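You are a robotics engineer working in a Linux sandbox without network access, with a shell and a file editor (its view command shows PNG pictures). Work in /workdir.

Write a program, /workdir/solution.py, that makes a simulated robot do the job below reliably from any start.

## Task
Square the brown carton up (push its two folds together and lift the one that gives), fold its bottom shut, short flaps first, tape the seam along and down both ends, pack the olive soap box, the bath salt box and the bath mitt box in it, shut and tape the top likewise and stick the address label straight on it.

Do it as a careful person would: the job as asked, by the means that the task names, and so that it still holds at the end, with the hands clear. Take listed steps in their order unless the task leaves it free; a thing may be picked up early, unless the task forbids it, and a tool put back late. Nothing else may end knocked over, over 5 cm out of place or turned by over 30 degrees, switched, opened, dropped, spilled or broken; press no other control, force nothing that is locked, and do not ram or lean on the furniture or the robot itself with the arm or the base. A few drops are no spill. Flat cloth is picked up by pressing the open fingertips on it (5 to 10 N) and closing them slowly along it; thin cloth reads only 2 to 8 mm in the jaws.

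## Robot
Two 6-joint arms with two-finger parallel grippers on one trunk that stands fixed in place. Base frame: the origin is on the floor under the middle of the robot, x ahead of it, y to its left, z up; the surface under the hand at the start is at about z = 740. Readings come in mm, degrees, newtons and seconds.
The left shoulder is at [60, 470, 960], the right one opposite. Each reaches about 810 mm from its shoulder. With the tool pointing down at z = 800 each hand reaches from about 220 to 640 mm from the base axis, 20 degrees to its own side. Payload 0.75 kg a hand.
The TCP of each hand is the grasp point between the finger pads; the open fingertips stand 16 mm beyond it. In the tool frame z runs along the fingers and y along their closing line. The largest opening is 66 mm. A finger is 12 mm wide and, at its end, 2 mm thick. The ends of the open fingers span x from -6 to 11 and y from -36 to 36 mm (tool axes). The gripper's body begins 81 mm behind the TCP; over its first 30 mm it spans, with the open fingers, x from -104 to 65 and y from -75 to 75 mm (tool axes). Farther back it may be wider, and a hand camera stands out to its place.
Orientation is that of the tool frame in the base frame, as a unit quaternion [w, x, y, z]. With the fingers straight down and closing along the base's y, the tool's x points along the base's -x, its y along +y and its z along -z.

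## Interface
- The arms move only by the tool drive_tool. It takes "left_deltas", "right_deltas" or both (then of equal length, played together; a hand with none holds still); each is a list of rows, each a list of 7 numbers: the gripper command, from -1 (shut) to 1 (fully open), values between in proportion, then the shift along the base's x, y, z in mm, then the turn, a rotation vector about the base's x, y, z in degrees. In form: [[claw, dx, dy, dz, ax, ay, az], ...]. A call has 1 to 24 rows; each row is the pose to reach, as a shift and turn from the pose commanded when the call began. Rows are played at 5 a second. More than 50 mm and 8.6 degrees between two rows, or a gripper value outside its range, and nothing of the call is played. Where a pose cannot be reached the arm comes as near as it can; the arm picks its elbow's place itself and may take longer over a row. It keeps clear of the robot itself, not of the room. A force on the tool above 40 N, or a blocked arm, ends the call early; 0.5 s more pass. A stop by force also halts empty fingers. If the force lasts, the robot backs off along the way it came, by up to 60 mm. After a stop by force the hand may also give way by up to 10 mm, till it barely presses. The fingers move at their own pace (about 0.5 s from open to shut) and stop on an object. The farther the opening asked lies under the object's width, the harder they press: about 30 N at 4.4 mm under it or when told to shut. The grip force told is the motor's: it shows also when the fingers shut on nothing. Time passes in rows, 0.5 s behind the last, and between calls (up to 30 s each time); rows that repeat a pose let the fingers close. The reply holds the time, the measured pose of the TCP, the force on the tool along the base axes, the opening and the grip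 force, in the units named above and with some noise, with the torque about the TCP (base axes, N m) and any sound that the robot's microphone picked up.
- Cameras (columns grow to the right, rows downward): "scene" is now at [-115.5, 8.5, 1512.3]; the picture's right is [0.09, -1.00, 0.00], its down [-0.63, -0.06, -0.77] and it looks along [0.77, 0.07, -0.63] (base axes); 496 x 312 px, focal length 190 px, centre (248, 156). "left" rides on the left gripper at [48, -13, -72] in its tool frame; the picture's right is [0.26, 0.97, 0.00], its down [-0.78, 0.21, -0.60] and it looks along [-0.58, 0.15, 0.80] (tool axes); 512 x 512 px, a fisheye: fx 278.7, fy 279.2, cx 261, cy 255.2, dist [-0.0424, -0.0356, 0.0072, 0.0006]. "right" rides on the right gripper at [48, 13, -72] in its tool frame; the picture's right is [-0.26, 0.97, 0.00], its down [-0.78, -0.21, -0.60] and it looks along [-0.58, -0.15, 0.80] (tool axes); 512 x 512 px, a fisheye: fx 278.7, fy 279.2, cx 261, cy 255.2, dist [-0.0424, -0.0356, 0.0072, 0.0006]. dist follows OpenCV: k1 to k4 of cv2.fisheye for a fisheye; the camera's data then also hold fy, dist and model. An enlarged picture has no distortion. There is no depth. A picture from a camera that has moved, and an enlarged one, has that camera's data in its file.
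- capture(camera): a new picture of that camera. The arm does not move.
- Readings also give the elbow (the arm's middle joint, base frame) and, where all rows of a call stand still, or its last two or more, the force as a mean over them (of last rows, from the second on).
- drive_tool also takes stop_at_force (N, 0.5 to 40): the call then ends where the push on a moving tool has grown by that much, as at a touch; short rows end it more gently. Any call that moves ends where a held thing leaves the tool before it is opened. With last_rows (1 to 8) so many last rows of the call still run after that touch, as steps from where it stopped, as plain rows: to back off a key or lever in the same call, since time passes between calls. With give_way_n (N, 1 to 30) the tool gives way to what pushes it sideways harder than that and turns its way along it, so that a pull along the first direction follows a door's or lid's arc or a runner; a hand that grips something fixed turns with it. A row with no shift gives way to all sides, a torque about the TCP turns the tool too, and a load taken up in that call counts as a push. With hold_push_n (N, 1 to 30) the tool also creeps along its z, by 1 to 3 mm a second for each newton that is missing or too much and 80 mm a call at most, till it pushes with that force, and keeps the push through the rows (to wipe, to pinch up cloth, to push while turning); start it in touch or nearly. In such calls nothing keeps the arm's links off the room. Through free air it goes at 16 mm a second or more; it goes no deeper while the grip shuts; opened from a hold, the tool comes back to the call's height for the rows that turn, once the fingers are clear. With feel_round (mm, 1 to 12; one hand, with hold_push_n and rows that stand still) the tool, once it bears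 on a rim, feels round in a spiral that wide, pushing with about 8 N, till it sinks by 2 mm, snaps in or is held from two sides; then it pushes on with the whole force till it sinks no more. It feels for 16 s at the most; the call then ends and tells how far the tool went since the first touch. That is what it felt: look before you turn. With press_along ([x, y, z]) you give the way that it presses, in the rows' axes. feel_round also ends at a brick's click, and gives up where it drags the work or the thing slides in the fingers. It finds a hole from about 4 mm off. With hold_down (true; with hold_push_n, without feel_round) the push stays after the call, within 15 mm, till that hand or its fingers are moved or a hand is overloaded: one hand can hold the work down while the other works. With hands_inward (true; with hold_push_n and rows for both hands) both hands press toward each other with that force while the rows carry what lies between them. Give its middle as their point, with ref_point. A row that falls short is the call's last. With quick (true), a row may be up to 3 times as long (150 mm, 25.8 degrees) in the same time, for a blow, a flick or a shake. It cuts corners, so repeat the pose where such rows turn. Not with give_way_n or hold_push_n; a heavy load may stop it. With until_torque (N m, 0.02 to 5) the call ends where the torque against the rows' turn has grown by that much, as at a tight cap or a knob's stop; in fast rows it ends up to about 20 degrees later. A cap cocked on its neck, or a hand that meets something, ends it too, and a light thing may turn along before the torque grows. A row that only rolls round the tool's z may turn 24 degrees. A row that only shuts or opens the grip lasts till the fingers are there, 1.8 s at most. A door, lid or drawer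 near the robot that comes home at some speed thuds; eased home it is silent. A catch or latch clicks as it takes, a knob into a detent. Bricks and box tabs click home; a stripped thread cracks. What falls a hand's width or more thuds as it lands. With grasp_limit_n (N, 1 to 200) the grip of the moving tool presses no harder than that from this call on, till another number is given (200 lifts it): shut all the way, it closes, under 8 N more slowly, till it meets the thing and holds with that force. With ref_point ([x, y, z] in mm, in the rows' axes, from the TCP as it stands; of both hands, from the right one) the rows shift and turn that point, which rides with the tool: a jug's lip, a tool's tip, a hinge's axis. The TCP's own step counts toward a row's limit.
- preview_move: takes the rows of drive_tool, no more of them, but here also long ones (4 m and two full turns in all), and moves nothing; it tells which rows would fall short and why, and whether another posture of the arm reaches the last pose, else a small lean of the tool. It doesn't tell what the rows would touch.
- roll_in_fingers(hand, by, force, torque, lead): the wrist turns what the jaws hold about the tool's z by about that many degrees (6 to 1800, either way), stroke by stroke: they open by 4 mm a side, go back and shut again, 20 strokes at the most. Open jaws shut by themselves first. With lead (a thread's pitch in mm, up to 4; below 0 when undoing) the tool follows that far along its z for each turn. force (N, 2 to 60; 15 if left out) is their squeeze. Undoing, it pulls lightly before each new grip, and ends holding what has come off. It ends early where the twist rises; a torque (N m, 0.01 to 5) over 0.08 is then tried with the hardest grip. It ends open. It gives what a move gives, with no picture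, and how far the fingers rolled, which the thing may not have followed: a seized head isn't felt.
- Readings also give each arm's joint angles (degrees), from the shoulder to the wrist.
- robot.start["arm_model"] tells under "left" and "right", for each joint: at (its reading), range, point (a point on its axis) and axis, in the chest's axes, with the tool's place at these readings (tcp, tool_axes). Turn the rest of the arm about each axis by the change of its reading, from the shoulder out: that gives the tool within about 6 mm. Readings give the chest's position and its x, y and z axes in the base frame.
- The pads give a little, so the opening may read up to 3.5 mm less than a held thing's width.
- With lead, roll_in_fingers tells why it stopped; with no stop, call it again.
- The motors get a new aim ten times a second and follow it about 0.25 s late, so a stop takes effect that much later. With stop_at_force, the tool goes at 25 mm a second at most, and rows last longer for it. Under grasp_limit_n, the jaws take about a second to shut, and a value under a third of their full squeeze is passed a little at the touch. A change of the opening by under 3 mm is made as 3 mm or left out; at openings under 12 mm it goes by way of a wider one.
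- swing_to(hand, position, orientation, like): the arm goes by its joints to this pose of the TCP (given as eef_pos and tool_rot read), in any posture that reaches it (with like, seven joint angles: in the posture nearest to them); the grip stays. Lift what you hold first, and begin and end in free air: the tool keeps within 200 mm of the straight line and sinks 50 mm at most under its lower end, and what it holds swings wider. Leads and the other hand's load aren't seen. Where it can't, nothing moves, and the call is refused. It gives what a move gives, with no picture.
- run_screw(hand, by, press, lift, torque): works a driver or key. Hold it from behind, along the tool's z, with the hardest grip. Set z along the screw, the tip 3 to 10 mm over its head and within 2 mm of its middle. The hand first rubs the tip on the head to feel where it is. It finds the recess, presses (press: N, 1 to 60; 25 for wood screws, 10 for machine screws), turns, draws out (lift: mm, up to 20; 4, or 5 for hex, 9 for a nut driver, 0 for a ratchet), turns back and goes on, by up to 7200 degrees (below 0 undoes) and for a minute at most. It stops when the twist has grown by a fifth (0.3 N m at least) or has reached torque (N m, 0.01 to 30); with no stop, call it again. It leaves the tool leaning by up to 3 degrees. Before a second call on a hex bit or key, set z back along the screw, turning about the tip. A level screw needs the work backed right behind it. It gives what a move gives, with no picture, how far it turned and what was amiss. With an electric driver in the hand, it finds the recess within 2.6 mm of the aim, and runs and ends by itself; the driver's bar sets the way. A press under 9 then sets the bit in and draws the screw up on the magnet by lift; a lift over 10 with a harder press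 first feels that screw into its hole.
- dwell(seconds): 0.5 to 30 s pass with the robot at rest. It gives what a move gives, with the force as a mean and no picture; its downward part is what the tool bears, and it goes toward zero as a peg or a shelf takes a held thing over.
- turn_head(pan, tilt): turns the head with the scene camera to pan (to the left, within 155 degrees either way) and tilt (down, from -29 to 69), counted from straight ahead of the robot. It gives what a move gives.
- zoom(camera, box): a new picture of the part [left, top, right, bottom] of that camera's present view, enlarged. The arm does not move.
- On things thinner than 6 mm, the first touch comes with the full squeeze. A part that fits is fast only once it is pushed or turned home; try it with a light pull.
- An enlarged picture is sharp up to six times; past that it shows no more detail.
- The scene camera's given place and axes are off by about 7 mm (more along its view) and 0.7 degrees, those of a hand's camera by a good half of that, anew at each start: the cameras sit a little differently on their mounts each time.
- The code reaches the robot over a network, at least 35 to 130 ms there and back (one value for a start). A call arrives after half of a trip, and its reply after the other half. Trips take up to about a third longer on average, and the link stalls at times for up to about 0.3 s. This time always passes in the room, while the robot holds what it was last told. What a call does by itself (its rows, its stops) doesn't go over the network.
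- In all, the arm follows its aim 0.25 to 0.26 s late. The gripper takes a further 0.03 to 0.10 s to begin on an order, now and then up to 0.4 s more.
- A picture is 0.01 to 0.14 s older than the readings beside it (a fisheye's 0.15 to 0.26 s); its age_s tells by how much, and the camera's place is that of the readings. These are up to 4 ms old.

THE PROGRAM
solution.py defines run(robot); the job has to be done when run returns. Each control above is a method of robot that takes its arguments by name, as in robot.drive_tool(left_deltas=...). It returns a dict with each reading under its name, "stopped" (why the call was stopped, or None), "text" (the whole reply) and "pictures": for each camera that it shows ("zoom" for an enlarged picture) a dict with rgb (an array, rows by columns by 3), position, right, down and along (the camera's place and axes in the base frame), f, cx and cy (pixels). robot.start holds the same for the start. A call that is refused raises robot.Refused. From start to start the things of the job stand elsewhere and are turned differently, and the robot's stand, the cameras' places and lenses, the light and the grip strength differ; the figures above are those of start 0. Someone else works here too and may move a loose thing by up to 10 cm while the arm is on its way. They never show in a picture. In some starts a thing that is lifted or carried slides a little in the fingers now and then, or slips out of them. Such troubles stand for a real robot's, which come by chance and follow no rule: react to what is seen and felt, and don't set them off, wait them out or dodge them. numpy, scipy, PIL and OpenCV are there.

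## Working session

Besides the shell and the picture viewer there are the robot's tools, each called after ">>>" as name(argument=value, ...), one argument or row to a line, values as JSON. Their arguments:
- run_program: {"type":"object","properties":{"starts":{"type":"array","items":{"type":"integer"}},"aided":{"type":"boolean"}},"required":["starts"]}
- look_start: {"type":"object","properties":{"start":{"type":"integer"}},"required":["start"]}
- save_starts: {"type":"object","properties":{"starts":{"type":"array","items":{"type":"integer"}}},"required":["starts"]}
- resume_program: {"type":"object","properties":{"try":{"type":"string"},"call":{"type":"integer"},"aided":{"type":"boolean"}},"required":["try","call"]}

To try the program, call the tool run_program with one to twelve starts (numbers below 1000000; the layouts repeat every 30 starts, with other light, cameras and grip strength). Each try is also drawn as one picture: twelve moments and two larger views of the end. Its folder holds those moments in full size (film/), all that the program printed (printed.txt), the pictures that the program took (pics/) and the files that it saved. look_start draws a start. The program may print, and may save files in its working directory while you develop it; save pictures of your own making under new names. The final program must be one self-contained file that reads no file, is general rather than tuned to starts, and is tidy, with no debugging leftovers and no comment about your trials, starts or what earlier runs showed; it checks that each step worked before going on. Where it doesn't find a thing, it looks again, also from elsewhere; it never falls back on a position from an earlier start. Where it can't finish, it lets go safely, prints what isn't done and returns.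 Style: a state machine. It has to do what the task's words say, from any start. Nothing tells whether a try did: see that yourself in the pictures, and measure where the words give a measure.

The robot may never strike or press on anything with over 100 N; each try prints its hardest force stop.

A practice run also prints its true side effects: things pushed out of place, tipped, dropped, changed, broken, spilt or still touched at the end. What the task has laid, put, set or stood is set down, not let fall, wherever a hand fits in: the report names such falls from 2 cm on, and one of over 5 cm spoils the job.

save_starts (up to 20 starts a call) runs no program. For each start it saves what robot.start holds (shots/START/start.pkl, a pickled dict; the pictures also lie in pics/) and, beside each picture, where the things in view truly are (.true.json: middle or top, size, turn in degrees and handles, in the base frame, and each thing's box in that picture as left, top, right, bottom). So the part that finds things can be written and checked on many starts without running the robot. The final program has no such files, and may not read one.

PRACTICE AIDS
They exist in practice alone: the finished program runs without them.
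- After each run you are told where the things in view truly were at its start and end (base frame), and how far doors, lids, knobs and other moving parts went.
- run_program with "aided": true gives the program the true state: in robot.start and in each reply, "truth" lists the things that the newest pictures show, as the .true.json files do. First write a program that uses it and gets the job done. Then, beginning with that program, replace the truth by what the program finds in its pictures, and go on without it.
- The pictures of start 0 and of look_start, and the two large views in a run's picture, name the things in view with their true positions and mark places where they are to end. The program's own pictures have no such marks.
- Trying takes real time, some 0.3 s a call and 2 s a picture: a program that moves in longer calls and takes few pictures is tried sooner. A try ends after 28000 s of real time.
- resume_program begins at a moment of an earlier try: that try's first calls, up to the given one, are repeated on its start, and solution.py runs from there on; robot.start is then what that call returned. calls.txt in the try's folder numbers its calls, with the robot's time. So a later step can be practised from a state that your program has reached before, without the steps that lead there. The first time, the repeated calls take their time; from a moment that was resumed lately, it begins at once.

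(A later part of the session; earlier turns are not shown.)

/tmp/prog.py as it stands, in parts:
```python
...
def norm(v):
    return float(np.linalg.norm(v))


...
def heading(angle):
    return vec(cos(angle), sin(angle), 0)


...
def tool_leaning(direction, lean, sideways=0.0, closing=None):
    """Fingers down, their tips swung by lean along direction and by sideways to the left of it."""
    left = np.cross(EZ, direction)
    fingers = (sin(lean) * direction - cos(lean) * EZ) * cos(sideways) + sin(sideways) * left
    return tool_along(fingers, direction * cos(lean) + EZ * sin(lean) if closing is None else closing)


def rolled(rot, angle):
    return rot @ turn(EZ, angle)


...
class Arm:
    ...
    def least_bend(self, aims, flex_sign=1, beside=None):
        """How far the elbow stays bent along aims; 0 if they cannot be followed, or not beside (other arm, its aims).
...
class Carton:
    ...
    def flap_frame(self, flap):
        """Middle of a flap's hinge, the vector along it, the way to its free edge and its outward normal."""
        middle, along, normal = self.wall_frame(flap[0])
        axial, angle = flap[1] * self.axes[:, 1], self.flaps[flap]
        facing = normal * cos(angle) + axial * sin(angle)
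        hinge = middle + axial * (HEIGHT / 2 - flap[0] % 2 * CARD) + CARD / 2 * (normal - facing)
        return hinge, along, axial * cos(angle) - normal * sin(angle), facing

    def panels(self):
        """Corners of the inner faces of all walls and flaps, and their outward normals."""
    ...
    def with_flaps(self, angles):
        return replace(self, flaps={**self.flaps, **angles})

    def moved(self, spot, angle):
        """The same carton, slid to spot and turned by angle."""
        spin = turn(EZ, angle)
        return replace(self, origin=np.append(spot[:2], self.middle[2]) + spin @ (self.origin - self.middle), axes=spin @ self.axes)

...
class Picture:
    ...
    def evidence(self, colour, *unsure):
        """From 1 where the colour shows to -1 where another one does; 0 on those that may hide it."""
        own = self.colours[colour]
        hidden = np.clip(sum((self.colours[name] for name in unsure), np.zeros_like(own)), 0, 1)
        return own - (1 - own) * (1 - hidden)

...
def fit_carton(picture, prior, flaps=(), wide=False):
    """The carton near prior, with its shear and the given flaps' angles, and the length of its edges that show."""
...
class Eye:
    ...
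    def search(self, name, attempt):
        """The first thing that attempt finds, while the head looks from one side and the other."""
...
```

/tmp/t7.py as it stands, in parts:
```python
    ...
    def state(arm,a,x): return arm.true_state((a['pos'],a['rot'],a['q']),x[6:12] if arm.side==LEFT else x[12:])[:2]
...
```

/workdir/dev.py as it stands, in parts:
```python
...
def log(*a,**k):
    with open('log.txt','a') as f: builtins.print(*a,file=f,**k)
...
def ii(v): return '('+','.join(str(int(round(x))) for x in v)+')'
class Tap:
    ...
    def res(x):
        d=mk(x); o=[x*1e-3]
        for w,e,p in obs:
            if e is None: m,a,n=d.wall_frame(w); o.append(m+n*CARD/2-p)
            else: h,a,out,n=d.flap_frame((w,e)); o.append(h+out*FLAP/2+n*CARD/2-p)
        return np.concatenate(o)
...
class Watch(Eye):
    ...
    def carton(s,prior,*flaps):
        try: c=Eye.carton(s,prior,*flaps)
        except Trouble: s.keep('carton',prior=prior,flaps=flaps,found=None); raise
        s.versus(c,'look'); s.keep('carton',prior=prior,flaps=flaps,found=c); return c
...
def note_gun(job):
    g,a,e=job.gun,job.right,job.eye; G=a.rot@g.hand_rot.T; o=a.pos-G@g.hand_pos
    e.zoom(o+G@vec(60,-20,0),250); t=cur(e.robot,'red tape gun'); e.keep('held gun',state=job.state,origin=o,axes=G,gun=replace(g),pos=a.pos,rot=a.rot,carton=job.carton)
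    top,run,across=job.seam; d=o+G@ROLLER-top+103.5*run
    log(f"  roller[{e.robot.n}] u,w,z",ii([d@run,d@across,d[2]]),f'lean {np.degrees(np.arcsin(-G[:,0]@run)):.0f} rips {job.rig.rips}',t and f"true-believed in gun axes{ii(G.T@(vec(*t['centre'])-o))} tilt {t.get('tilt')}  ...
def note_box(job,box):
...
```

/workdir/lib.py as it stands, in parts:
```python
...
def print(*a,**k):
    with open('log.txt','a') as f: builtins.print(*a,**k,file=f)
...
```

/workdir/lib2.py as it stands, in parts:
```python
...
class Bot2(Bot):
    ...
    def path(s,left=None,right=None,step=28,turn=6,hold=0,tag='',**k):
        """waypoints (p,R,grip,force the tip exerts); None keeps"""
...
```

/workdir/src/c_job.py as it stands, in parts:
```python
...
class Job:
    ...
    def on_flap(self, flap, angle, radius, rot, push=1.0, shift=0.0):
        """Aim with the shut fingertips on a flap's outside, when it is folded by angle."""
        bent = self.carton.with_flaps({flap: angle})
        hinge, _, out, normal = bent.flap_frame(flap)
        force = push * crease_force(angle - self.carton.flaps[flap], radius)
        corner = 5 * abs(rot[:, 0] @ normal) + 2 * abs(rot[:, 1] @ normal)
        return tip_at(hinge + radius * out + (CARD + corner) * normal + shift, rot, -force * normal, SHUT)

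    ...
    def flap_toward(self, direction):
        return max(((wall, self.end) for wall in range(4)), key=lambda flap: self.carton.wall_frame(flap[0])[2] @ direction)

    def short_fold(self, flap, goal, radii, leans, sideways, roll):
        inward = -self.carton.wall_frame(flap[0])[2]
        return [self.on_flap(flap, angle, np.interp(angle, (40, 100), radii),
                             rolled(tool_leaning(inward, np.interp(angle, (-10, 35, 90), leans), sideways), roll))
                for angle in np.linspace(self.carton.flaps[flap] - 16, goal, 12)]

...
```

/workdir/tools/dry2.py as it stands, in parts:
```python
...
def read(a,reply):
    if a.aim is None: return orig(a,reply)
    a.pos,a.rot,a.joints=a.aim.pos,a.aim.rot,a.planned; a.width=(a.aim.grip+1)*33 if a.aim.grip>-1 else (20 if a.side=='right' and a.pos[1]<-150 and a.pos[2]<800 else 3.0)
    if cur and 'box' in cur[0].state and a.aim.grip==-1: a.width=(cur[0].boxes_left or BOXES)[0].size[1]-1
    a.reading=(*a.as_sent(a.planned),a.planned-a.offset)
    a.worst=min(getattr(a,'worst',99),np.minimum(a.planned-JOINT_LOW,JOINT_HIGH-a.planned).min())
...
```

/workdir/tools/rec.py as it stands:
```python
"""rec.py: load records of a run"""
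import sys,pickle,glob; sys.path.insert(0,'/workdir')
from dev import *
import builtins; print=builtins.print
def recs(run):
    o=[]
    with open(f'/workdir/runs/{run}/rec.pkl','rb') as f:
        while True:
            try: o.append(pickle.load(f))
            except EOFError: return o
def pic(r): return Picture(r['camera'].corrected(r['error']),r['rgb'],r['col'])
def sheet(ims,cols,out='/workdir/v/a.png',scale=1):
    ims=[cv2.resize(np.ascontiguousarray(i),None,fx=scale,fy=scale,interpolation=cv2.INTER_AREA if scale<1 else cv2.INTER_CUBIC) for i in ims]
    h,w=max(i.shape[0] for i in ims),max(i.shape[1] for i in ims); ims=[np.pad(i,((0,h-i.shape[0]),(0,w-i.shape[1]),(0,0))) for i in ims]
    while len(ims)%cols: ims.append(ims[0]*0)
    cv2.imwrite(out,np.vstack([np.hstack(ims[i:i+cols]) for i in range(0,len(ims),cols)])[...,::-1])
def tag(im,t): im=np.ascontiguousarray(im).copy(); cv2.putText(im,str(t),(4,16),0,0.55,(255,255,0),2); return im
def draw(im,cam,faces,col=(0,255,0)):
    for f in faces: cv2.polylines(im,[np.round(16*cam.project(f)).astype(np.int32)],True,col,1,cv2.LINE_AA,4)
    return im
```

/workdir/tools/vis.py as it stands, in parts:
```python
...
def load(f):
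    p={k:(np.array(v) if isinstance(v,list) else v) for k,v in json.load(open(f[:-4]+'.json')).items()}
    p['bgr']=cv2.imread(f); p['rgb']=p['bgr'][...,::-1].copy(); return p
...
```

View /workdir/v/a.png

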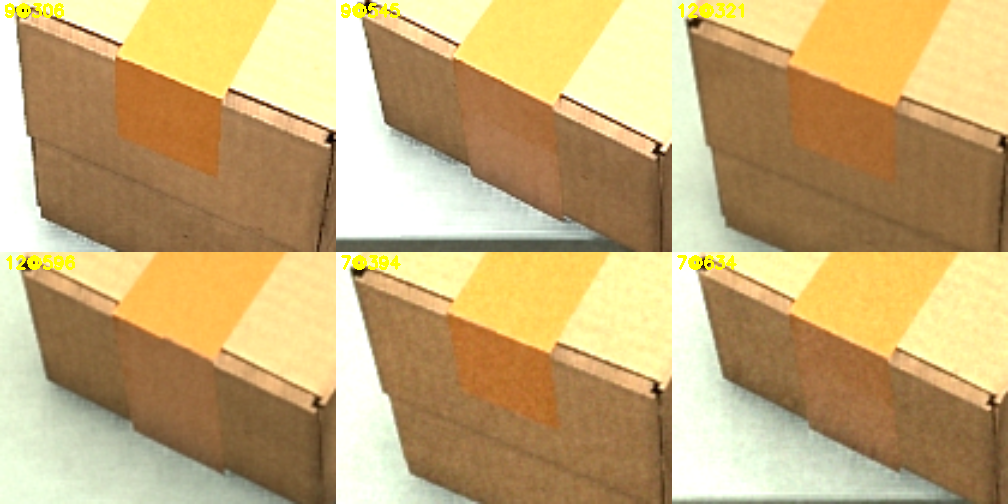

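```bash
cd /workdir; p(){ awk -v a="== take_gun @$2" '$0==a{f=1} f&&/^== (cut_tape|recover)/{exit} f' runs/080_start$1/log.txt | grep -E "^  (roller|glim\[|BLIND|look|miss|sunk)|^\[" | sed -E 's/ uz=.*T\([-0-9,]*\)//; s/true-believed in gun axes/tb/; s/drive //' | cut -c1-130; }; echo 59; p 59 536; echo 12; p 12 489; echo 12b; p 12 533 | head -12; echo 40; p 40 259 | head -12
```

```text
59
  roller[551] u,w,z (-61,-2,29) lean 5 rips 11 tb(-2,-3,0) tilt 94 w21.6
  look[555] mid(358,24,790) u-28  ERR(3,0,0) yaw-179 th0 
  glim[557] mid(358,24,790) u-29  ERR(3,1,0) yaw-59 th0 
[560] R p(460,-21,975) e[-21.5  18.5  -8.3] F(9,2,-6) w23.8 heard: rip
[561] R p(460,-21,1003) e[-21.2  19.  -11.3] F(5,0,-11) w23.8 heard: rip, snap, rip
[562] R p(461,-21,1025) e[-20.6  18.2 -10.3] F(6,0,-10) w23.8 heard: rip
  miss [ 4.7 -2.   5.4]
  miss [-3.3  2.1 -1. ]
  sunk -4.621985417824549
  roller[568] u,w,z (83,-6,16) lean -8 rips 15 tb(2,-7,-4) tilt 98 w21.6
[574] R p(373,19,1048) e[ 13.9 -10.1   0.4] F(10,4,6) w21.6 heard: snap
  roller[576] u,w,z (153,0,18) lean -1 rips 15 tb(-5,2,-1) tilt 96 w23.2
  glim[579] mid(362,26,790) u-29  ERR(6,2,0) yaw-180 th-2 {(0, 1): 43}
[583] R p(124,168,936) e[11.   2.5  2.4] F(-5,7,-5) w23.5 heard: rip
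[584] R p(127,168,927) e[14.   2.4 10.9] F(-3,2,-1) w24.1 heard: snap, rip
[585] R p(128,169,919) e[15.   3.6 17.5] F(-3,-5,4) w24.4 heard: rip
  roller[586] u,w,z (198,6,-28) lean 69 rips 18 tb(-3,-15,10) tilt 96 w24.4
12
  roller[502] u,w,z (-56,-2,27) lean 5 rips 11 tb(-2,0,-1) tilt 91 w21.6
  look[506] mid(361,24,790) u-27  ERR(1,0,0) yaw-179 th-0 
  glim[508] mid(361,23,790) u-28  ERR(1,0,0) yaw-57 th1 
[511] R p(486,-35,985) e[ 0.2  3.9 -0.1] F(11,3,-5) w22.6 heard: rip
[512] R p(484,-34,1015) e[-1.4  4.6 -0.8] F(6,-1,-10) w22.9 heard: rip, snap, rip
[513] R p(483,-32,1036) e[-2.7  6.3 -0.7] F(8,0,-11) w22.9 heard: rip
  miss [ 2.5 -0.3  5.6]
  miss [-1.1  1.1 -0.6]
  sunk 16.34314451951627
12b
  roller[545] u,w,z (-56,0,30) lean 5 rips 15 tb(-2,0,-1) tilt 92 w21.8
  look[549] mid(361,24,790) u-28  ERR(1,0,0) yaw-57 th0 
  glim[551] mid(361,23,790) u-28  ERR(1,0,0) yaw-58 th0 
[554] R p(485,-40,985) e[ 0.7  1.5 -0.3] F(10,1,-5) w22.9 heard: rip
[555] R p(482,-36,1016) e[-2.3  5.1 -0.6] F(7,0,-11) w23.1 heard: rip, snap, rip
[556] R p(482,-37,1037) e[-2.6  4.6 -0.3] F(7,-1,-12) w23.1 heard: rip
  miss [ 3.4 -1.3  5.2]
  miss [-0.4  0.3 -1.2]
[559] R p(495,-49,1061) e[10.9 -8.7  6.6] F(-2,-1,9) w21.8 heard: rip
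  sunk -4.704381510381194
[560] R p(444,-21,1056) e[ 8.8 -7.2  7.2] F(8,5,6) w21.8 heard: rip, rip
  roller[561] u,w,z (79,-5,17) lean -7 rips 22 tb(1,0,-4) tilt 94 w21.8
40
  roller[272] u,w,z (-61,-3,29) lean 5 rips 0 tb(-4,-2,2) tilt 93 w21.8
  look[276] mid(360,29,859) u-25  ERR(4,4,0) yaw1 th-1 
  glim[278] mid(358,25,859) u-25  ERR(4,3,0) yaw0 th-1 
[282] R p(471,-18,1081) e[-15.9  12.   -3.9] F(6,0,-10) w24.1 heard: rip
[283] R p(471,-19,1101) e[-15.4  11.7  -4.9] F(6,-1,-10) w24.1 heard: rip
  miss [-0.1 -0.2  3.5]
  sunk -3.7959043338788487
[286] R p(433,-11,1118) e[ 0.4 -5.2  0.7] F(7,6,5) w22.3 heard: snap, rip, rip
  roller[287] u,w,z (80,-4,16) lean -7 rips 4 tb(2,-5,-1) tilt 95 w22.3
[292] R p(358,23,1115) e[ 0.4 -5.3 -2.4] F(8,6,7) w22.6 heard: rip, rip, rip
[293] R p(324,40,1112) e[-4.  -2.6 -5.8] F(5,7,5) w22.6 heard: rip
  roller[294] u,w,z (206,-7,13) lean -8 rips 8 tb(2,-6,1) tilt 91 w22.6
```

```bash
cd /workdir; for d in runs/080_start{1,7,9,12,40,59}; do grep -E "^  roller" $d/log.txt | sed -E 's/  roller\[([0-9]+)\] u,w,z \(([-0-9]+),([-0-9]+),([-0-9]+)\) lean ([-0-9]+) rips ([0-9]+) true-believed in gun axes(\([-0-9,]+\)) tilt ([0-9]+) w(.*)/\1 \2 \3 \4 \5 \6 \7 \8 \9/' | awk -v d=${d##*start} '{if($2<-30){printf "\n%s@%s air t%s",d,$1,$8; r=$6} else if($5<30){printf " | u%s w%s z%s l%s %s t%s r%d", $2,$3,$4,$5,$7,$8,$6-r; r=$6}}'; done; echo; grep -h calib runs/080_start59/log.txt | tail -1; cat > /tmp/l.py <<'EOF'
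import sys; sys.path.insert(0,'/workdir/tools')
from rec import *
def at(run,call): return [r for r in recs(run) if r['call']==call][-1]
sheet([tag(at(f'080_start{s}',c)['rgb'],f'{s}@{c}') for s,c in ((59,568),(59,576),(12,561))],3,scale=0.9)
EOF
python3 /tmp/l.py
```

```text
1@245 air t92 | u82 w-7 z17 l-8 (2,-4,-2) t94 r6 | u208 w-8 z14 l-9 (3,-6,-2) t92 r4
1@316 air t92 | u84 w-5 z16 l-8 (1,-6,1) t91 r5 | u206 w-6 z16 l-9 (2,-6,1) t90 r3
7@280 air t91 | u81 w-6 z13 l-7 (1,-1,0) t92 r6 | u206 w-7 z10 l-8 (1,-1,-1) t91 r4
7@347 air t92 | u84 w-6 z14 l-7 (0,-1,2) t90 r6 | u201 w-8 z13 l-8 (0,-1,1) t90 r4
7@582 air t92 | u81 w-6 z16 l-8 (1,0,-3) t95 r7 | u204 w-13 z10 l-7 (1,-1,-1) t92 r4
9@256 air t90 | u83 w-5 z15 l-8 (1,-4,-2) t90 r5 | u205 w-6 z16 l-9 (3,-5,-1) t90 r4
9@493 air t91 | u81 w-4 z17 l-8 (1,-2,-3) t92 r7 | u207 w-11 z12 l-8 (2,-3,-1) t90 r4
12@241 air t85
12@269 air t91 | u80 w-4 z16 l-7 (0,-1,-3) t93 r5 | u200 w-3 z16 l-8 (0,-1,-3) t93 r4
12@502 air t91
12@545 air t92 | u79 w-5 z17 l-7 (1,0,-4) t94 r7 | u196 w-4 z17 l-8 (1,-1,-4) t93 r5
12@609 air t92
12@653 air t92 | u79 w-6 z17 l-7 (1,0,-5) t95 r7 | u196 w-5 z17 l-8 (1,-1,-5) t95 r4
12@716 air t92
40@272 air t93 | u80 w-4 z16 l-7 (2,-5,-1) t95 r4 | u206 w-7 z13 l-8 (2,-6,1) t91 r4
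59@320 air t93 | u86 w-6 z14 l-8 (1,-8,-1) t94 r6 | u202 w-7 z12 l-8 (0,-7,-1) t93 r4
59@551 air t94 | u83 w-6 z16 l-8 (2,-7,-4) t98 r4 | u153 w0 z18 l-1 (-5,2,-1) t96 r0
59@616 air t93 | u82 w-6 z16 l-8 (3,-6,-3) t97 r4 | u147 w-3 z18 l-1 (-3,0,-3) t98 r0
59@683 air t94 | u83 w-5 z16 l-8 (1,-5,-3) t97 r4 | u207 w-13 z8 l-7 (1,-6,-4) t95 r0
59@749 air t93 | u82 w-5 z17 l-7 (3,-7,-4) t98 r4 | u150 w-1 z19 l-1 (-3,0,-3) t98 r0
  calib [20, 17] [-0.4  0.5  0.3 -4.5  0.8 14.3] [-0.3 -0.2 -0.2  0.5 -0.5 -2.4] [-0.5 -0.1 -0.3  1.9 -1.1 -2.1] [np.float64(0.5), np.float64(0.3)]
```

View /workdir/v/a.png

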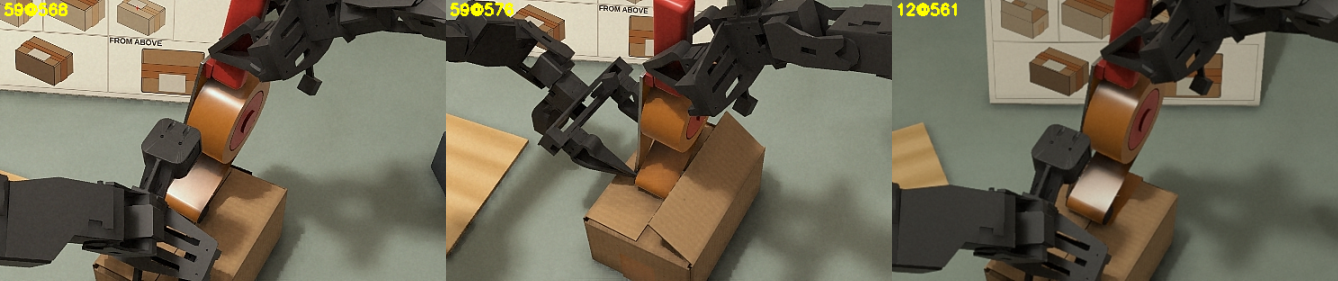

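```bash
cd /workdir; cat > /tmp/l.py <<'EOF'
import sys; sys.path.insert(0,'/workdir/tools')
from rec import *
for s in (1,7,9,12,40,59):
    o=''
    for r in recs(f'080_start{s}'):
        if r['kind']=='held gun' and r['state']!='tape_last_end':
            T={t['name']:t for t in r['truth']}; g=T.get('red tape gun'); c=r['carton']
            if not g: continue
            u=c.axes[:,0]; run=u*np.sign(u@heading(150)); ac=np.cross(run,EZ); G=r['axes']
            mid=c.middle
            f=T.get('brown carton'); 
            if f: mid=vec(*f['centre'])+(70+CARD/2)*c.axes[:,2]
            bt=np.degrees(np.arccos(G[2,2])); tt=g['tilt']
            w=(vec(*g['centre'])-mid)@ac+137*sin(tt-90)-51*G[:,1]@ac
            wb=(r['origin']+G@ROLLER-c.middle)@ac
            o+=('\n%d@%d'%(s,r['call']) if r['state']=='take_gun' else ' |')+f" t{bt:.0f}/{tt} w{wb:.0f}/{w:.0f}{'' if f else '?'}"
    print(o,end='')
EOF
python3 /tmp/l.py
```

```text
1@245 t90/92 w-2/4 | t90/94 w-7/8 | t89/92 w-8/6
1@316 t91/92 w-3/3 | t90/91 w-5/1 | t90/90 w-6/-7
7@280 t91/91 w-1/-1 | t90/92 w-6/-0 | t89/91 w-7/-1
7@347 t91/92 w-2/1 | t90/90 w-6/-5 | t90/90 w-8/-8
7@582 t91/92 w-2/145 | t90/95 w-6/152 | t89/92 w-13/140
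9@256 t90/90 w-2/1? | t90/90 w-5/-2 | t90/90 w-6/-1
9@493 t91/91 w-3/1? | t90/92 w-4/148 | t89/90 w-11/136
12@241 t90/85 w-3/13
12@269 t90/91 w-4/-0 | t90/93 w-4/7 | t90/93 w-3/8
12@502 t90/91 w-2/145
12@545 t91/92 w-0/148 | t90/94 w-5/152 | t90/93 w-4/150
12@609 t91/92 w-2/146
12@653 t91/92 w-1/147 | t90/95 w-6/155 | t90/95 w-5/156
12@716 t91/92 w-1/147
40@272 t90/93 w-3/6 | t90/95 w-4/13 | t89/91 w-7/-1
59@320 t91/93 w-1/4 | t90/94 w-6/8 | t89/93 w-7/5
59@551 t91/94 w-2/150 | t90/98 w-6/164 | t91/96 w0/157
59@616 t91/93 w-2/147 | t90/97 w-6/160 | t91/98 w-3/162
59@683 t91/94 w-4/148 | t90/97 w-5/161 | t89/95 w-13/152
59@749 t91/93 w-2/148 | t90/98 w-5/165 | t91/98 w-1/164
```

```bash
cd /workdir; cat > tools/seg.sh <<'EOF'
#!/bin/bash
# seg.sh RUN_startS from to : log between two calls
awk -v a=$2 -v b=$3 '/^== /{n=substr($3,2)+0; f=(n>=a&&n<b)} f' /workdir/runs/$1/log.txt | sed -E 's/ uz=-?0 vz=-?90//; s/ T\((-?0,){3}-?0\)//; s/ B\(90,90,90,90\)//; s/([0-9]\.[0-9])[0-9]{3,}/\1/g; s/drive //' | awk '/^  glimpse/{printf "%s", "  e" $2; next} /^==/{printf "%s%s:", $2,$3; next} {print}' | cut -c1-${W:-150}
EOF
chmod +x tools/seg.sh; tools/seg.sh 080_start54 165 260; echo; echo 7; tools/seg.sh 080_start7 180 245
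```

```text
make_room@165:square@165:  look[168] mid(448,66,779) u-90 uz=0 vz=0 th=30 B(0,0,-39,0)  ERR(3,-3,-1) yaw0 th-1 
  pushed[180] mid(447,187,793) u-87 uz=0 vz=-0 th=135 B(0,-3,-38,0)
  look[188] mid(452,140,813) u-88 uz=0 vz=0 th=90 B(0,0,-36,0)  err(6,1,0) yaw0 tilt0
stand_up@188:  look[191] mid(452,140,813) u-88 uz=0 vz=0 th=90 B(0,0,-36,0)  ERR(5,-1,0) yaw-0 th-2 
  carried[196] mid(391,61,894) u-26 uz=0 vz=-80 th=91 B(0,-3,-44,0)
  look[201] mid(387,52,859) u-26 th=89 B(0,0,-36,0)  err(-1,-1,0) yaw0 tilt90
place_carton@201:fold_short_flaps@201:  look[204] mid(387,52,859) u-26 th=89 B(0,0,-36,0)  ERR(1,-1,0) yaw0 th-1 
  short 3.7 1.6
  e445  glim[208] mid(393,52,859) u-25 th=86 B(0,110,-36,110)  ERR(1,-1,-5) yaw0 th-4 {(1, -1): 51, (3, -1): -22}
hand_over@208:  folded[211] mid(388,54,861) u-25 uz=-1 vz=-89 th=89 B(0,42,-36,115) T(-3,0,4,0)
  e903  glim[213] mid(390,52,859) u-26 th=88 B(0,110,-36,68)  ERR(3,-3,-2) yaw-0 th-2 {(1, -1): 69}
  over[216] mid(387,55,860) u-25 uz=-1 vz=-89 th=90 B(0,41,-36,103) T(0,0,2,0)
  held[219] mid(380,50,859) u-27 th=92 B(-1,31,-36,95) T(0,0,1,0)
  e460  glim[220] mid(366,52,859) u-34 th=81 B(0,66,-36,104)  ERR(-14,2,0) yaw-7 th-11 {(1, -1): 35, (3, -1): 9}
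!! hand over: a short flap has sprung back
recover@220:review_flaps@225:  wide[227] mid(379,49,859) u-26 th=90 B(0,65,-42,65)  err(-3,-2,0) yaw-0 tilt90
place_carton@227:fold_short_flaps@227:!! fold short flaps: the carton is not to be seen
recover@240:review_flaps@245:  wide[249] mid(372,60,859) u-25 th=87 B(0,90,-36,90)  err(-1,-1,0) yaw0 tilt90
place_carton@249:fold_short_flaps@249:!! fold short flaps: the carton is not to be seen

7
place_carton@192:fold_short_flaps@192:  look[195] mid(356,23,859) u-27 th=89 B(0,0,-36,0)  ERR(-3,2,0) yaw2 th-1 
  short 2.0 1.6
  e481  glim[199] mid(364,23,859) u-28 th=89 B(0,110,-36,110)  ERR(-1,2,-5) yaw1 th0 {(1, -1): 44, (3, -1): -23}
hand_over@199:  folded[202] mid(364,24,864) u-26 uz=-4 vz=-86 th=90 B(0,65,-36,124) T(-7,0,4,0)
  e525  glim[204] mid(368,21,859) u-27 th=90 B(0,110,-36,68)  ERR(-2,2,-10) yaw-1 th0 {(1, -1): 46}
  over[207] mid(372,18,871) u-26 uz=-8 vz=-82 th=90 B(-3,63,-36,113) T(0,0,2,0)
  held[210] mid(365,20,859) u-29 th=89 B(-1,35,-36,96)
  e708  glim[211] mid(367,21,859) u-27 th=90 B(0,81,-36,104)  ERR(2,1,0) yaw2 th0 {(1, -1): 46, (3, -1): 8}
fold_near_flap@211:  edge [-0.3  0.8 -0.2]
  half [ -1.9   4.9 -13.6]
!! fold near flap: the long flap is caught on a short one
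recover@220:review_flaps@225:  wide[227] mid(359,32,859) u-25 th=88 B(3,65,-39,65)  err(-5,2,0) yaw1 tilt90
place_carton@227:fold_short_flaps@227:  look[230] mid(352,41,859) u-25 th=86 B(3,65,-39,65)  ERR(-3,1,0) yaw-0 th-1 {(1, -1): 31, (3, -1): -7}
  short -4.1 0.6
  e480  glim[234] mid(352,39,859) u-23 th=85 B(3,110,-39,110)  ERR(-4,0,-1) yaw2 th-2 {(3, -1): -11}
hand_over@234:  folded[237] mid(359,47,859) u-24 th=87 B(-1,112,-36,110) T(-6,0,0,0)
  e707  glim[239] mid(354,46,859) u-23 th=86 B(3,110,-39,68)  ERR(-5,-1,0) yaw1 th-2 {(0, 1): 6, (2, 1): -6}
  over[242] mid(359,47,859) u-24 th=87 B(-1,112,-36,106) T(-6,0,6,0)
  held[245] mid(358,44,859) u-26 th=89 B(-1,96,-36,106) T(-1,0,2,0)
  e766  glim[246] mid(355,44,859) u-26 th=88 B(3,96,-39,104)  ERR(-3,0,0) yaw0 th-2 
```

```bash
cd /workdir; cat >> tools/rec.py <<'EOF'
_C={}
def at(run,call):
    if run not in _C: _C[run]=recs(run)
    return min(_C[run][::-1],key=lambda r:abs(r['call']-call))
def shots(run,*pairs,cols=3,scale=0.9,crop=(slice(None),slice(None))): sheet([tag(at(f'{run}_start{s}',c)['rgb'][crop],f'{s}@{c}') for s,c in pairs],cols,scale=scale)
EOF
python3 -c "
import sys; sys.path.insert(0,'/workdir/tools')
from rec import *
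shots('080',(7,199),(7,202),(7,207),(54,208),(54,211),(7,234),scale=1.1,crop=(slice(0,260),slice(80,440)))"
```

```text
(no output)
```

View /workdir/v/a.png

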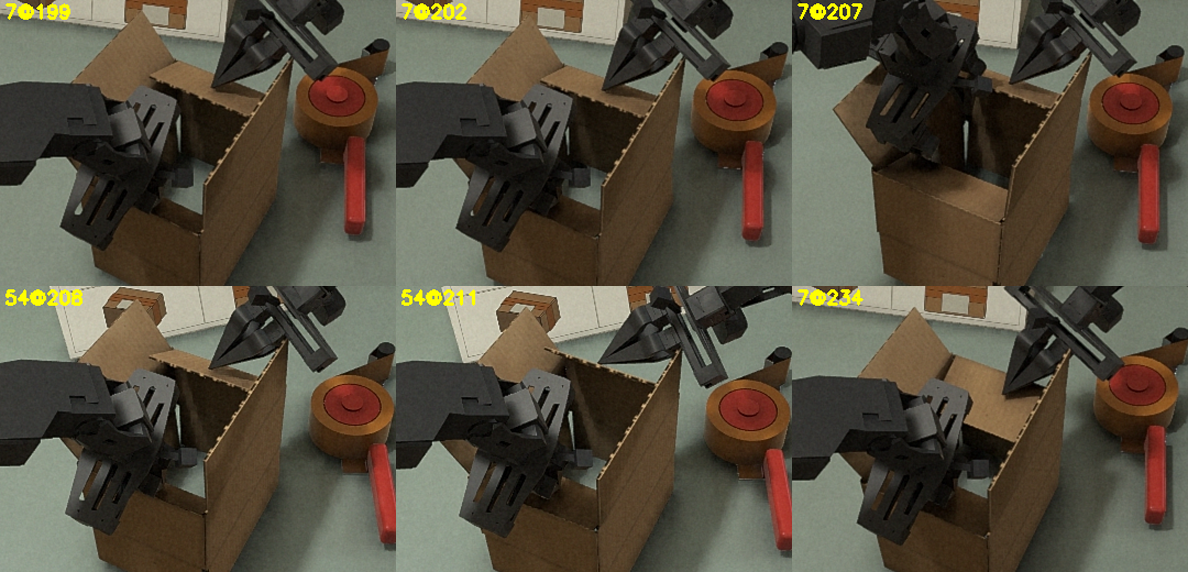

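```bash
cd /workdir; cat > /tmp/l.py <<'EOF'
import sys; sys.path.insert(0,'/workdir/tools')
from rec import *
for d in sorted(glob.glob('runs/080_start*')+glob.glob('runs/077_start*')):
    L=open(d+'/log.txt').read()
    for m in re.finditer(r'== hand_over @(\d+)\n  folded\[\d+\] (.*)',L):
        try: j=pickle.load(open(f'{d}/state{m[1]}.pkl','rb'))
        except Exception as e: continue
        top,run,ac=j.seam; F=np.array([run,ac,EZ]); r,l=j.right,j.left
        z=F@r.rot[:,2]; fl=re.search(('B' if j.end==BOTTOM else 'T')+r'\(([^)]*)\)',m[2])[1]
        print(d[5:],m[1],j.end,'R tip',ii(F@(r.tip-top)),'lag',ii(F@r.lag),'side',round(np.degrees(np.arcsin(z[1]))),'L tip',ii(F@(l.tip-top)),'lag',ii(F@l.lag),fl)
EOF
python3 /tmp/l.py
```

```text
080_start1 193 -1 R tip (-70,-2,-10) lag (0,1,-4) side 33 L tip (60,2,-25) lag (-1,-1,3) 0,112,-39,109
080_start1 562 1 R tip (-61,7,17) lag (-7,-9,-31) side 29 L tip (59,1,-18) lag (2,-1,-5) 6,101,0,68
080_start12 193 -1 R tip (-64,-3,-13) lag (-4,1,-1) side 25 L tip (64,3,-27) lag (-3,-1,4) 1,115,-39,110
080_start12 452 1 R tip (-68,3,-9) lag (-4,-3,-5) side 24 L tip (56,-3,-19) lag (0,0,-3) 1,108,0,109
080_start40 223 -1 R tip (-67,-4,-9) lag (1,1,-5) side 32 L tip (64,4,-26) lag (-2,-1,4) 0,112,-45,111
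080_start40 403 -1 R tip (-65,1,3) lag (-4,-1,-17) side 24 L tip (53,-1,-1) lag (5,1,-22) 90,90,90,90
080_start54 208 -1 R tip (-69,2,23) lag (4,-4,-36) side 36 L tip (66,-1,-25) lag (-2,-2,2) 0,42,-36,115
080_start59 229 -1 R tip (-70,3,12) lag (1,-2,-26) side 18 L tip (60,2,-24) lag (-1,-3,2) 0,76,-44,120
080_start59 265 -1 R tip (-69,0,-11) lag (0,2,-3) side 25 L tip (62,-1,-27) lag (-3,-1,4) 1,108,-44,111
080_start59 502 1 R tip (-69,-1,-9) lag (-1,-1,-5) side 23 L tip (58,2,-18) lag (1,-2,-4) 2,107,0,108
080_start7 199 -1 R tip (-67,1,17) lag (3,-3,-30) side 27 L tip (67,-3,-25) lag (-1,-2,3) 0,65,-36,124
080_start7 234 -1 R tip (-78,-6,-10) lag (-1,0,-4) side 27 L tip (54,-3,-27) lag (-4,0,4) -1,112,-36,110
080_start7 530 1 R tip (-71,2,-10) lag (-2,-1,-4) side 24 L tip (55,-1,-20) lag (1,-2,-3) 1,108,0,108
080_start9 206 -1 R tip (-69,-6,-15) lag (-2,4,1) side 17 L tip (60,4,-26) lag (-2,-1,3) 0,116,-37,109
080_start9 443 1 R tip (-67,2,-9) lag (-3,-2,-5) side 17 L tip (58,1,-20) lag (1,-2,-2) 1,108,-1,108
```

```bash
cd /workdir; cat > /tmp/l.py <<'EOF'
import sys; sys.path.insert(0,'/workdir/tools')
from rec import *
for d in sorted(glob.glob('runs/080_start*')):
    L=open(d+'/log.txt').read()
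    for m in re.finditer(r'== hand_over @(\d+)\n  folded\[(\d+)\] (.*)',L):
        j=pickle.load(open(f'{d}/state{m[1]}.pkl','rb')); t=at(d[5:],int(m[2]))['true']
        top,run,ac=j.seam; r=j.right; fl=j.flap_toward(-ac)
        h,al,out,n=t.flap_frame(fl); c=h+out*FLAP-100*run+n*CARD/2
        h2,al2,out2,n2=t.flap_frame(j.flap_toward(-run))
        T=lambda p:ii(r.rot.T@(p-r.tip))
        print(d[9:],m[1],'lagz',round(r.lag[2]),'corner',T(c),'low',T(c-30*out),'in',T(c+30*run),'tip on flap r,n',ii([(r.tip-h2)@out2,(r.tip-h2)@n2]),'angle to normal',round(np.degrees(np.arccos(-r.rot[:,2]@n2))))
EOF
python3 /tmp/l.py
```

```text
start1 193 lagz -4 corner (31,-18,-101) low (11,-30,-82) in (53,-30,-85) tip on flap r,n (30,9) angle to normal 68
start1 562 lagz -31 corner (-44,9,-115) low (-64,0,-95) in (-22,-2,-98) tip on flap r,n (54,35) angle to normal 47
start12 193 lagz -1 corner (24,-24,-105) low (5,-33,-84) in (47,-33,-87) tip on flap r,n (38,11) angle to normal 68
start12 452 lagz -5 corner (-19,9,-126) low (-39,-1,-106) in (4,2,-108) tip on flap r,n (60,18) angle to normal 49
start40 223 lagz -5 corner (29,-19,-101) low (10,-31,-82) in (52,-29,-85) tip on flap r,n (30,11) angle to normal 68
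start40 403 lagz -17 corner (-27,-2,-19) low (-26,-29,-31) in (-4,-9,0) tip on flap r,n (32,11) angle to normal 48
start54 208 lagz -36 corner (9,-30,-86) low (-10,-42,-67) in (32,-42,-70) tip on flap r,n (39,-1) angle to normal 36
start59 229 lagz -26 corner (8,-50,-90) low (-11,-56,-68) in (30,-57,-72) tip on flap r,n (39,8) angle to normal 29
start59 265 lagz -3 corner (31,-37,-101) low (12,-46,-80) in (54,-46,-83) tip on flap r,n (29,5) angle to normal 61
start59 502 lagz -5 corner (27,95,-43) low (7,85,-23) in (49,88,-25) tip on flap r,n (167,48) angle to normal 33
start7 199 lagz -30 corner (2,-32,-96) low (-17,-41,-75) in (24,-42,-79) tip on flap r,n (44,4) angle to normal 30
start7 234 lagz -4 corner (33,-21,-91) low (14,-30,-70) in (56,-31,-74) tip on flap r,n (26,7) angle to normal 65
start7 530 lagz -4 corner (26,95,-46) low (7,86,-26) in (49,87,-28) tip on flap r,n (162,49) angle to normal 33
start9 206 lagz 1 corner (31,-37,-96) low (11,-43,-74) in (53,-44,-77) tip on flap r,n (33,7) angle to normal 67
start9 443 lagz -5 corner (26,89,-57) low (6,82,-35) in (48,83,-38) tip on flap r,n (162,50) angle to normal 28
```

```bash
cd /workdir; cat > /tmp/l.py <<'EOF'
import sys; sys.path.insert(0,'/workdir/tools')
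from rec import *
PARTS=np.array([[(-28,-66,-135),(28,66,-97)],[(-104,-22,-145),(-28,22,-97)],[(38,0,-105),(65,26,-80)],[(-20,-26,-97),(16,26,-66)],[(-14,-14,-66),(11,14,-33)]])
def clear(aim,P):
    L=(P-aim.pos)@aim.rot-(0,0,TIP); g=np.maximum(PARTS[:,None,0]-L,L-PARTS[:,None,1])
    return (np.linalg.norm(np.maximum(g,0),axis=2)+np.minimum(g.max(2),0)).min()
for run_,call in (('080_start54',201),('080_start7',192),('080_start12',445)):
    f=min(glob.glob(f'runs/{run_}/state*.pkl'),key=lambda f:abs(int(re.findall(r'state(\d+)',f)[0])-call))
    j=pickle.load(open(f,'rb')); top,run,ac=j.seam; print(run_,ii(top),j.state)
    P=[]
    for fl in j.long_flaps:
        h,al,out,n=j.carton.flap_frame(fl); P+=[h+al*a+out*FLAP for a in np.linspace(-.5,.5,21)]+[h+al*a+out*k for a in(-.5,.5) for k in range(0,70,8)]
    P=np.array(P); res=[]
    for leans in ((42,42,42),(30,40,42),(50,50,50),(42,50,56),(56,56,56),(22,22,22),(30,30,30)):
      for roll in (60,90,120,150,-90,-60,-120):
        for s in (0,-8,-16,-24,-32,-40):
            rt=j.short_fold(j.flap_toward(-run),112,(54,33),leans,s,roll); b=j.right.least_bend(rt)
            if b>=48: res.append((round(min(clear(a,P) for a in rt)),round(b),leans,s,roll)); break
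    print(*sorted(res,reverse=True)[:7],[r for r in res if r[2]==(42,42,42) and r[4]==90],sep='\n')
    print('left',[(roll,s,round(j.left.least_bend(rt)),round(min(clear(a,P) for a in rt))) for roll in (180,195) for s in (0,-8) for rt in [j.short_fold(j.flap_toward(run),116,(54,46),(32,32,22),s,roll)]])
EOF
python3 /tmp/l.py
```

```text
080_start54 (387,52,909) fold_short_flaps
(-5, 51, (42, 50, 56), -40, 120)
(-5, 50, (42, 50, 56), -40, 90)
(-5, 50, (42, 50, 56), -40, -60)
(-6, 49, (50, 50, 50), -40, -120)
(-6, 48, (50, 50, 50), -40, 120)
(-7, 52, (42, 50, 56), -40, 150)
(-7, 52, (42, 50, 56), -40, -120)
[(-9, 50, (42, 42, 42), -40, 90)]
left [(180, 0, 99, 5), (180, -8, 103, -6), (195, 0, 99, 7), (195, -8, 103, 2)]
080_start7 (357,23,909) fold_short_flaps
(10, 48, (42, 50, 56), -24, -90)
(5, 51, (30, 40, 42), -24, 60)
(4, 59, (56, 56, 56), -32, 90)
(4, 50, (42, 50, 56), -24, 150)
(4, 49, (42, 50, 56), -24, -120)
(4, 48, (42, 50, 56), -24, 120)
(3, 62, (42, 50, 56), -32, 90)
[(-3, 62, (42, 42, 42), -32, 90)]
left [(180, 0, 97, 5), (180, -8, 101, -6), (195, 0, 97, 7), (195, -8, 101, 1)]
080_start12 (362,23,840) fold_short_flaps
(10, 49, (42, 50, 56), -24, -90)
(5, 54, (30, 40, 42), -24, 60)
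(4, 56, (56, 56, 56), -32, 90)
(4, 50, (42, 50, 56), -24, 150)
(4, 50, (42, 50, 56), -24, -120)
(4, 49, (42, 50, 56), -24, 120)
(3, 62, (42, 50, 56), -32, 90)
[(-3, 62, (42, 42, 42), -32, 90)]
left [(180, 0, 101, -3), (180, -8, 105, -11), (195, 0, 100, 1), (195, -8, 105, -7)]
```

```bash
cd /workdir; cat > /tmp/l2.py <<'EOF'
exec(open('/tmp/l.py').read().split("for run_,call")[0])
for run_,call in (('080_start54',201),('080_start7',192)):
    j=pickle.load(open(f'runs/{run_}/state{call}.pkl','rb')); top,run,ac=j.seam; print(run_,ii(top),j.state)
    for dh,lean_out in ((0,0),(-8,0),(0,-10),(-8,-10)):
        k=pickle.load(open(f'runs/{run_}/state{call}.pkl','rb')); k.carton=k.carton.moved(k.carton.middle,dh); top,run,ac=k.seam
        k.carton=k.carton.with_flaps({k.flap_toward(-ac):lean_out}); P=[]
        for fl in k.long_flaps:
            h,al,out,n=k.carton.flap_frame(fl); P+=[h+al*a+out*FLAP for a in np.linspace(-.5,.5,21)]+[h+al*a+out*kk for a in(-.5,.5) for kk in range(0,70,8)]
        P=np.array(P); res=[]; fl=k.flap_toward(-run)
        for leans in ((42,42,42),(42,50,56),(42,56,56),(42,56,62)):
          for roll in (75,90,120,-90):
            for s in range(0,-48,-3):
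                rt=[k.on_flap(fl,a,np.interp(a,(30,80),(54,31)),rolled(tool_leaning(run,np.interp(a,(-10,35,90),leans),s),roll)) for a in np.linspace(-16,108,12)]; b=k.right.least_bend(rt)
                if b>=48: c=[round(clear(a,P)) for a in rt]; res.append((min(c),round(b),leans,s,roll,c[4:])); break
        print(dh,lean_out,*sorted(res,reverse=True)[:2],[r for r in res if r[2]==(42,56,56) and r[4]==90][0],sep='\n  ')
EOF
python3 /tmp/l2.py
```

```text
080_start54 (387,52,909) fold_short_flaps
0
  0
  (-1, 53, (42, 56, 62), -42, 120, [5, 2, 0, -1, 0, 1, 1, 0])
  (-1, 53, (42, 56, 56), -42, 120, [5, 2, 0, -1, 0, 0, -1, -1])
  (-2, 52, (42, 56, 56), -42, 90, [6, -1, -2, -2, -1, -2, -2, -1])
-8
  0
  (12, 49, (42, 56, 62), -30, 90, [20, 15, 12, 13, 14, 15, 14, 14])
  (12, 48, (42, 56, 62), -30, 75, [17, 12, 12, 12, 13, 13, 13, 13])
  (11, 49, (42, 56, 56), -30, 90, [20, 15, 12, 11, 12, 12, 12, 12])
0
  -10
  (3, 52, (42, 56, 62), -42, 90, [15, 9, 6, 4, 5, 5, 4, 3])
  (2, 52, (42, 56, 62), -42, 75, [12, 7, 4, 3, 3, 3, 2, 2])
  (0, 52, (42, 56, 56), -42, 90, [15, 9, 5, 3, 4, 4, 1, 0])
-8
  -10
  (15, 48, (42, 56, 62), -30, 75, [27, 20, 15, 16, 19, 18, 17, 16])
  (13, 48, (42, 56, 56), -30, 75, [27, 20, 14, 13, 15, 16, 15, 15])
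  (9, 49, (42, 56, 56), -30, 90, [29, 21, 14, 10, 9, 10, 10, 10])
080_start7 (357,23,909) fold_short_flaps
0
  0
  (18, 50, (42, 56, 62), -27, 90, [25, 20, 18, 18, 19, 20, 19, 19])
  (17, 51, (42, 56, 62), -27, -90, [25, 20, 17, 17, 18, 19, 18, 18])
  (16, 50, (42, 56, 56), -27, 90, [25, 19, 17, 17, 17, 18, 17, 16])
-8
  0
  (27, 52, (42, 56, 62), -18, 90, [36, 30, 28, 27, 28, 29, 29, 29])
  (27, 52, (42, 56, 62), -18, -90, [36, 30, 28, 27, 28, 29, 29, 29])
  (22, 52, (42, 56, 56), -18, 90, [36, 30, 28, 26, 24, 23, 22, 22])
0
  -10
  (19, 49, (42, 56, 62), -27, 75, [32, 24, 19, 20, 23, 23, 22, 21])
  (17, 49, (42, 56, 56), -27, 75, [32, 24, 18, 17, 19, 20, 19, 19])
  (12, 50, (42, 56, 56), -27, 90, [33, 24, 18, 14, 12, 13, 13, 13])
-8
  -10
  (29, 51, (42, 56, 62), -18, 75, [43, 34, 29, 29, 32, 34, 33, 32])
  (26, 51, (42, 56, 56), -18, 75, [43, 34, 28, 26, 28, 29, 28, 28])
  (19, 52, (42, 56, 56), -18, 90, [43, 34, 27, 22, 20, 20, 19, 20])
```

```bash
cd /workdir; tools/seg.sh 080_start1 369 600 | grep -vE "^  (box\[|set down|span|turning|[a-z]+ box\[)|^take_box" | cut -c1-140; python3 -c "
import sys; sys.path.insert(0,'/workdir/tools')
from rec import *
R=[r for r in recs('080_start1') if r['kind']=='carton' and r['found'] is None]; print([r['call'] for r in R])
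ims=[]
for r in R[:2]+[at('080_start1',565)]+[r for r in recs('080_start54') if r['kind']=='carton' and r['found'] is None][:1]:
    im=r['rgb'].copy(); draw(im,pic(r).camera,r['prior'].panels()[0]); ims.append(tag(im,r['call']))
sheet(ims,2)"
```

```text
turn_over@369:  turn to [390. -20. 740.] 162.0 [114, 26] [113, 31]
  look[372] mid(420,-39,859) u-25 th=89 B(93,90,93,90)  ERR(6,1,0) yaw1 th-0 
  look[386] mid(388,-19,790) u-18 th=90 B(93,90,93,90)  err(47,139,0) yaw1 tilt90
place_carton@386:  wide[391] mid(327,-16,790) u-7 th=86 B(93,90,93,90)  ERR(-58,6,-1) yaw-25 th-4 
  look[391] mid(327,-16,790) u-7 th=86 B(93,90,93,90)  ERR(-58,6,-1) yaw-25 th-4 
!! place carton: the carton is not where it was
recover@391:review_packing@394:!! review packing: the carton is not to be seen
recover@404:review_packing@405:  wide[409] mid(329,-14,790) u-6 th=84 B(93,90,93,90)  err(-35,148,0) yaw14 tilt90
place_carton@412:  wide[421] mid(328,-15,790) u-9 th=82 B(93,90,93,90)  ERR(-57,7,-1) yaw-27 th-8 
  look[421] mid(328,-15,790) u-9 th=82 B(93,90,93,90)  ERR(-57,7,-1) yaw-27 th-8 
  carried[425] mid(453,-30,791) u150 th=89 T(1,0,0,0)
  wide[434] mid(460,-29,790) u-28 th=90 B(93,90,93,90)  err(74,129,0) yaw2 tilt90
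  look[434] mid(460,-29,790) u-28 th=90 B(93,90,93,90)  err(74,129,0) yaw2 tilt90
place_carton@434:  look[437] mid(460,-29,790) u-28 th=88 B(93,90,93,90)  ERR(7,2,-1) yaw-59 th-1 
  carried[441] mid(385,8,791) u150 th=89 B(93,90,90,90) T(1,0,0,0)
  look[446] mid(388,10,790) u-28 th=92 B(93,90,93,90)  err(74,127,0) yaw2 tilt90
place_carton@446:take_box@446:  soap box[448] (605,351) 21 err(2,3) 2
set_box_in@462:  e889  glim[463] mid(388,10,790) u-28 th=91 B(93,90,93,90)  ERR(4,2,-1) yaw-58 th2 
  look[464] mid(388,10,790) u-28 th=91 B(93,90,93,90)  ERR(4,2,-1) yaw-58 th2 
  look[487] mid(388,9,790) u-28 th=91 B(93,90,93,90)  err(74,128,0) yaw2 tilt90
place_carton@487:take_box@487:  salt box[489] (618,438) 20 err(2,3) 0
set_box_in@499:  e857  glim[500] mid(388,9,790) u-28 th=91 B(93,90,93,90)  ERR(5,2,-1) yaw-59 th2 
  look[501] mid(388,9,790) u-28 th=91 B(93,90,93,90)  ERR(5,2,-1) yaw-59 th2 
  look[519] mid(388,9,790) u-28 th=91 B(93,90,93,90)  err(74,128,0) yaw2 tilt90
place_carton@519:take_box@519:  mitt box[521] (560,500) 19 err(2,3) 0
set_box_in@534:  e752  glim[535] mid(389,9,790) u-28 th=92 B(93,90,93,90)  ERR(6,2,-1) yaw-59 th3 
  look[536] mid(389,9,790) u-28 th=92 B(93,90,93,90)  ERR(6,2,-1) yaw-59 th3 
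  look[554] mid(386,9,790) u-30 th=94 B(93,90,93,90)  err(76,124,0) yaw0 tilt90
place_carton@554:fold_short_flaps@554:  look[557] mid(388,8,790) u-29 th=92 B(93,90,93,90)  ERR(4,1,-1) yaw-180 th3 
  short 5.0 2.0
[560] L p(327,37,838) e[-1.9 -2.   5.7] F(-1,2,0) w0.0 R p(449,-30,871) e[-2.9  4.9 34.2] F(-4,-3,2) w0.0 stopped in row 12 (right hand): th
  e433  glim[562] mid(388,9,790) u-27 th=92 B(93,90,93,90) T(0,110,0,110)  ERR(3,2,0) yaw-178 th2 {(3, 1): 42}
hand_over@562:  folded[565] mid(388,5,790) u27 th=89 T(6,101,0,68)
  e314  glim[567] mid(385,8,790) u-27 th=98 B(93,90,93,90) T(0,110,0,68)  ERR(-4,3,-3) yaw-55 th8 {(1, 1): 46}
  over[573] mid(389,4,792) u27 uz=1 vz=89 th=89 T(6,110,-2,68)
  held[576] mid(392,3,790) u26 th=89 T(1,108,-2,38)
  e405  glim[577] mid(392,6,790) u-26 th=94 B(93,90,93,90) T(0,90,0,104)  ERR(2,3,0) yaw179 th5 {(1, 1): -18, (3, 1): 66}
fold_near_flap@577:  edge [-1.2 -0.9 -0.5]
  half [ -8.2   7.7 -15. ]
!! fold near flap: the long flap is caught on a short one
recover@583:review_flaps@588:!! review flaps: the carton is not to be seen
recover@598:review_flaps@599:!! review flaps: the carton is not to be seen
[404, 598, 611]
```

View /workdir/v/a.png

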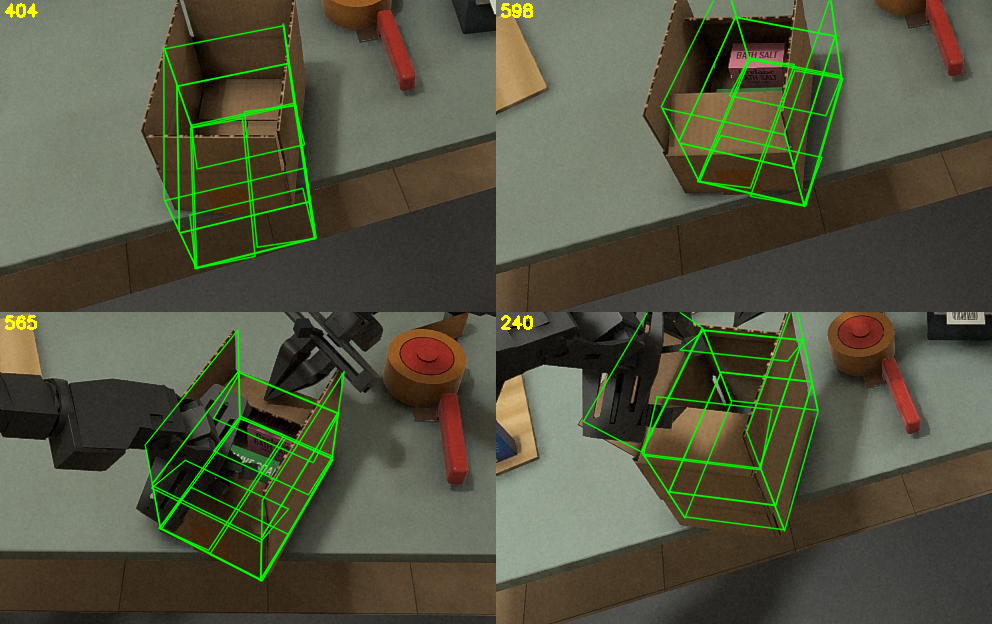

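```bash
cd /workdir; cat > /tmp/l.py <<'EOF'
import sys; sys.path.insert(0,'/workdir/tools')
from rec import *
ims=[]
R=recs('080_start1'); print([(r['call'],r['kind']) for r in R if 384<r['call']<412 or r['call']>585])
for r in (at('080_start1',386),at('080_start1',409),at('080_start1',598),at('080_start54',240)):
    p=pic(r); e=p.evidence("card", "dark", "green", "pink", "blue", "red")
    ims+=[np.uint8(np.dstack([(e+1)*127]*3))[:,100:400]]
    if r['call']==386:
        print(r['col'],fit_carton(p,r['prior'])[1],[np.round(p.tone[y,x],2).tolist() for x,y in ((250,100),(215,130),(250,200),(290,170))]); ims.insert(0,r['rgb'][:,100:400])
sheet(ims,5,scale=0.85)
EOF
python3 /tmp/l.py
```

```text
[(386, 'carton'), (391, 'wide'), (391, 'carton'), (404, 'carton'), (409, 'wide'), (598, 'carton'), (611, 'carton')]
[120. 127. 111.] 963.5384873727966 [[-0.7599999904632568, -1.1100000143051147, -1.3799999952316284], [-0.9700000286102295, -1.190000057220459, -1.4900000095367432], [-0.5199999809265137, -0.8500000238418579, -1.2200000286102295], [-0.019999999552965164, -0.25999999046325684, -0.4099999964237213]]
```

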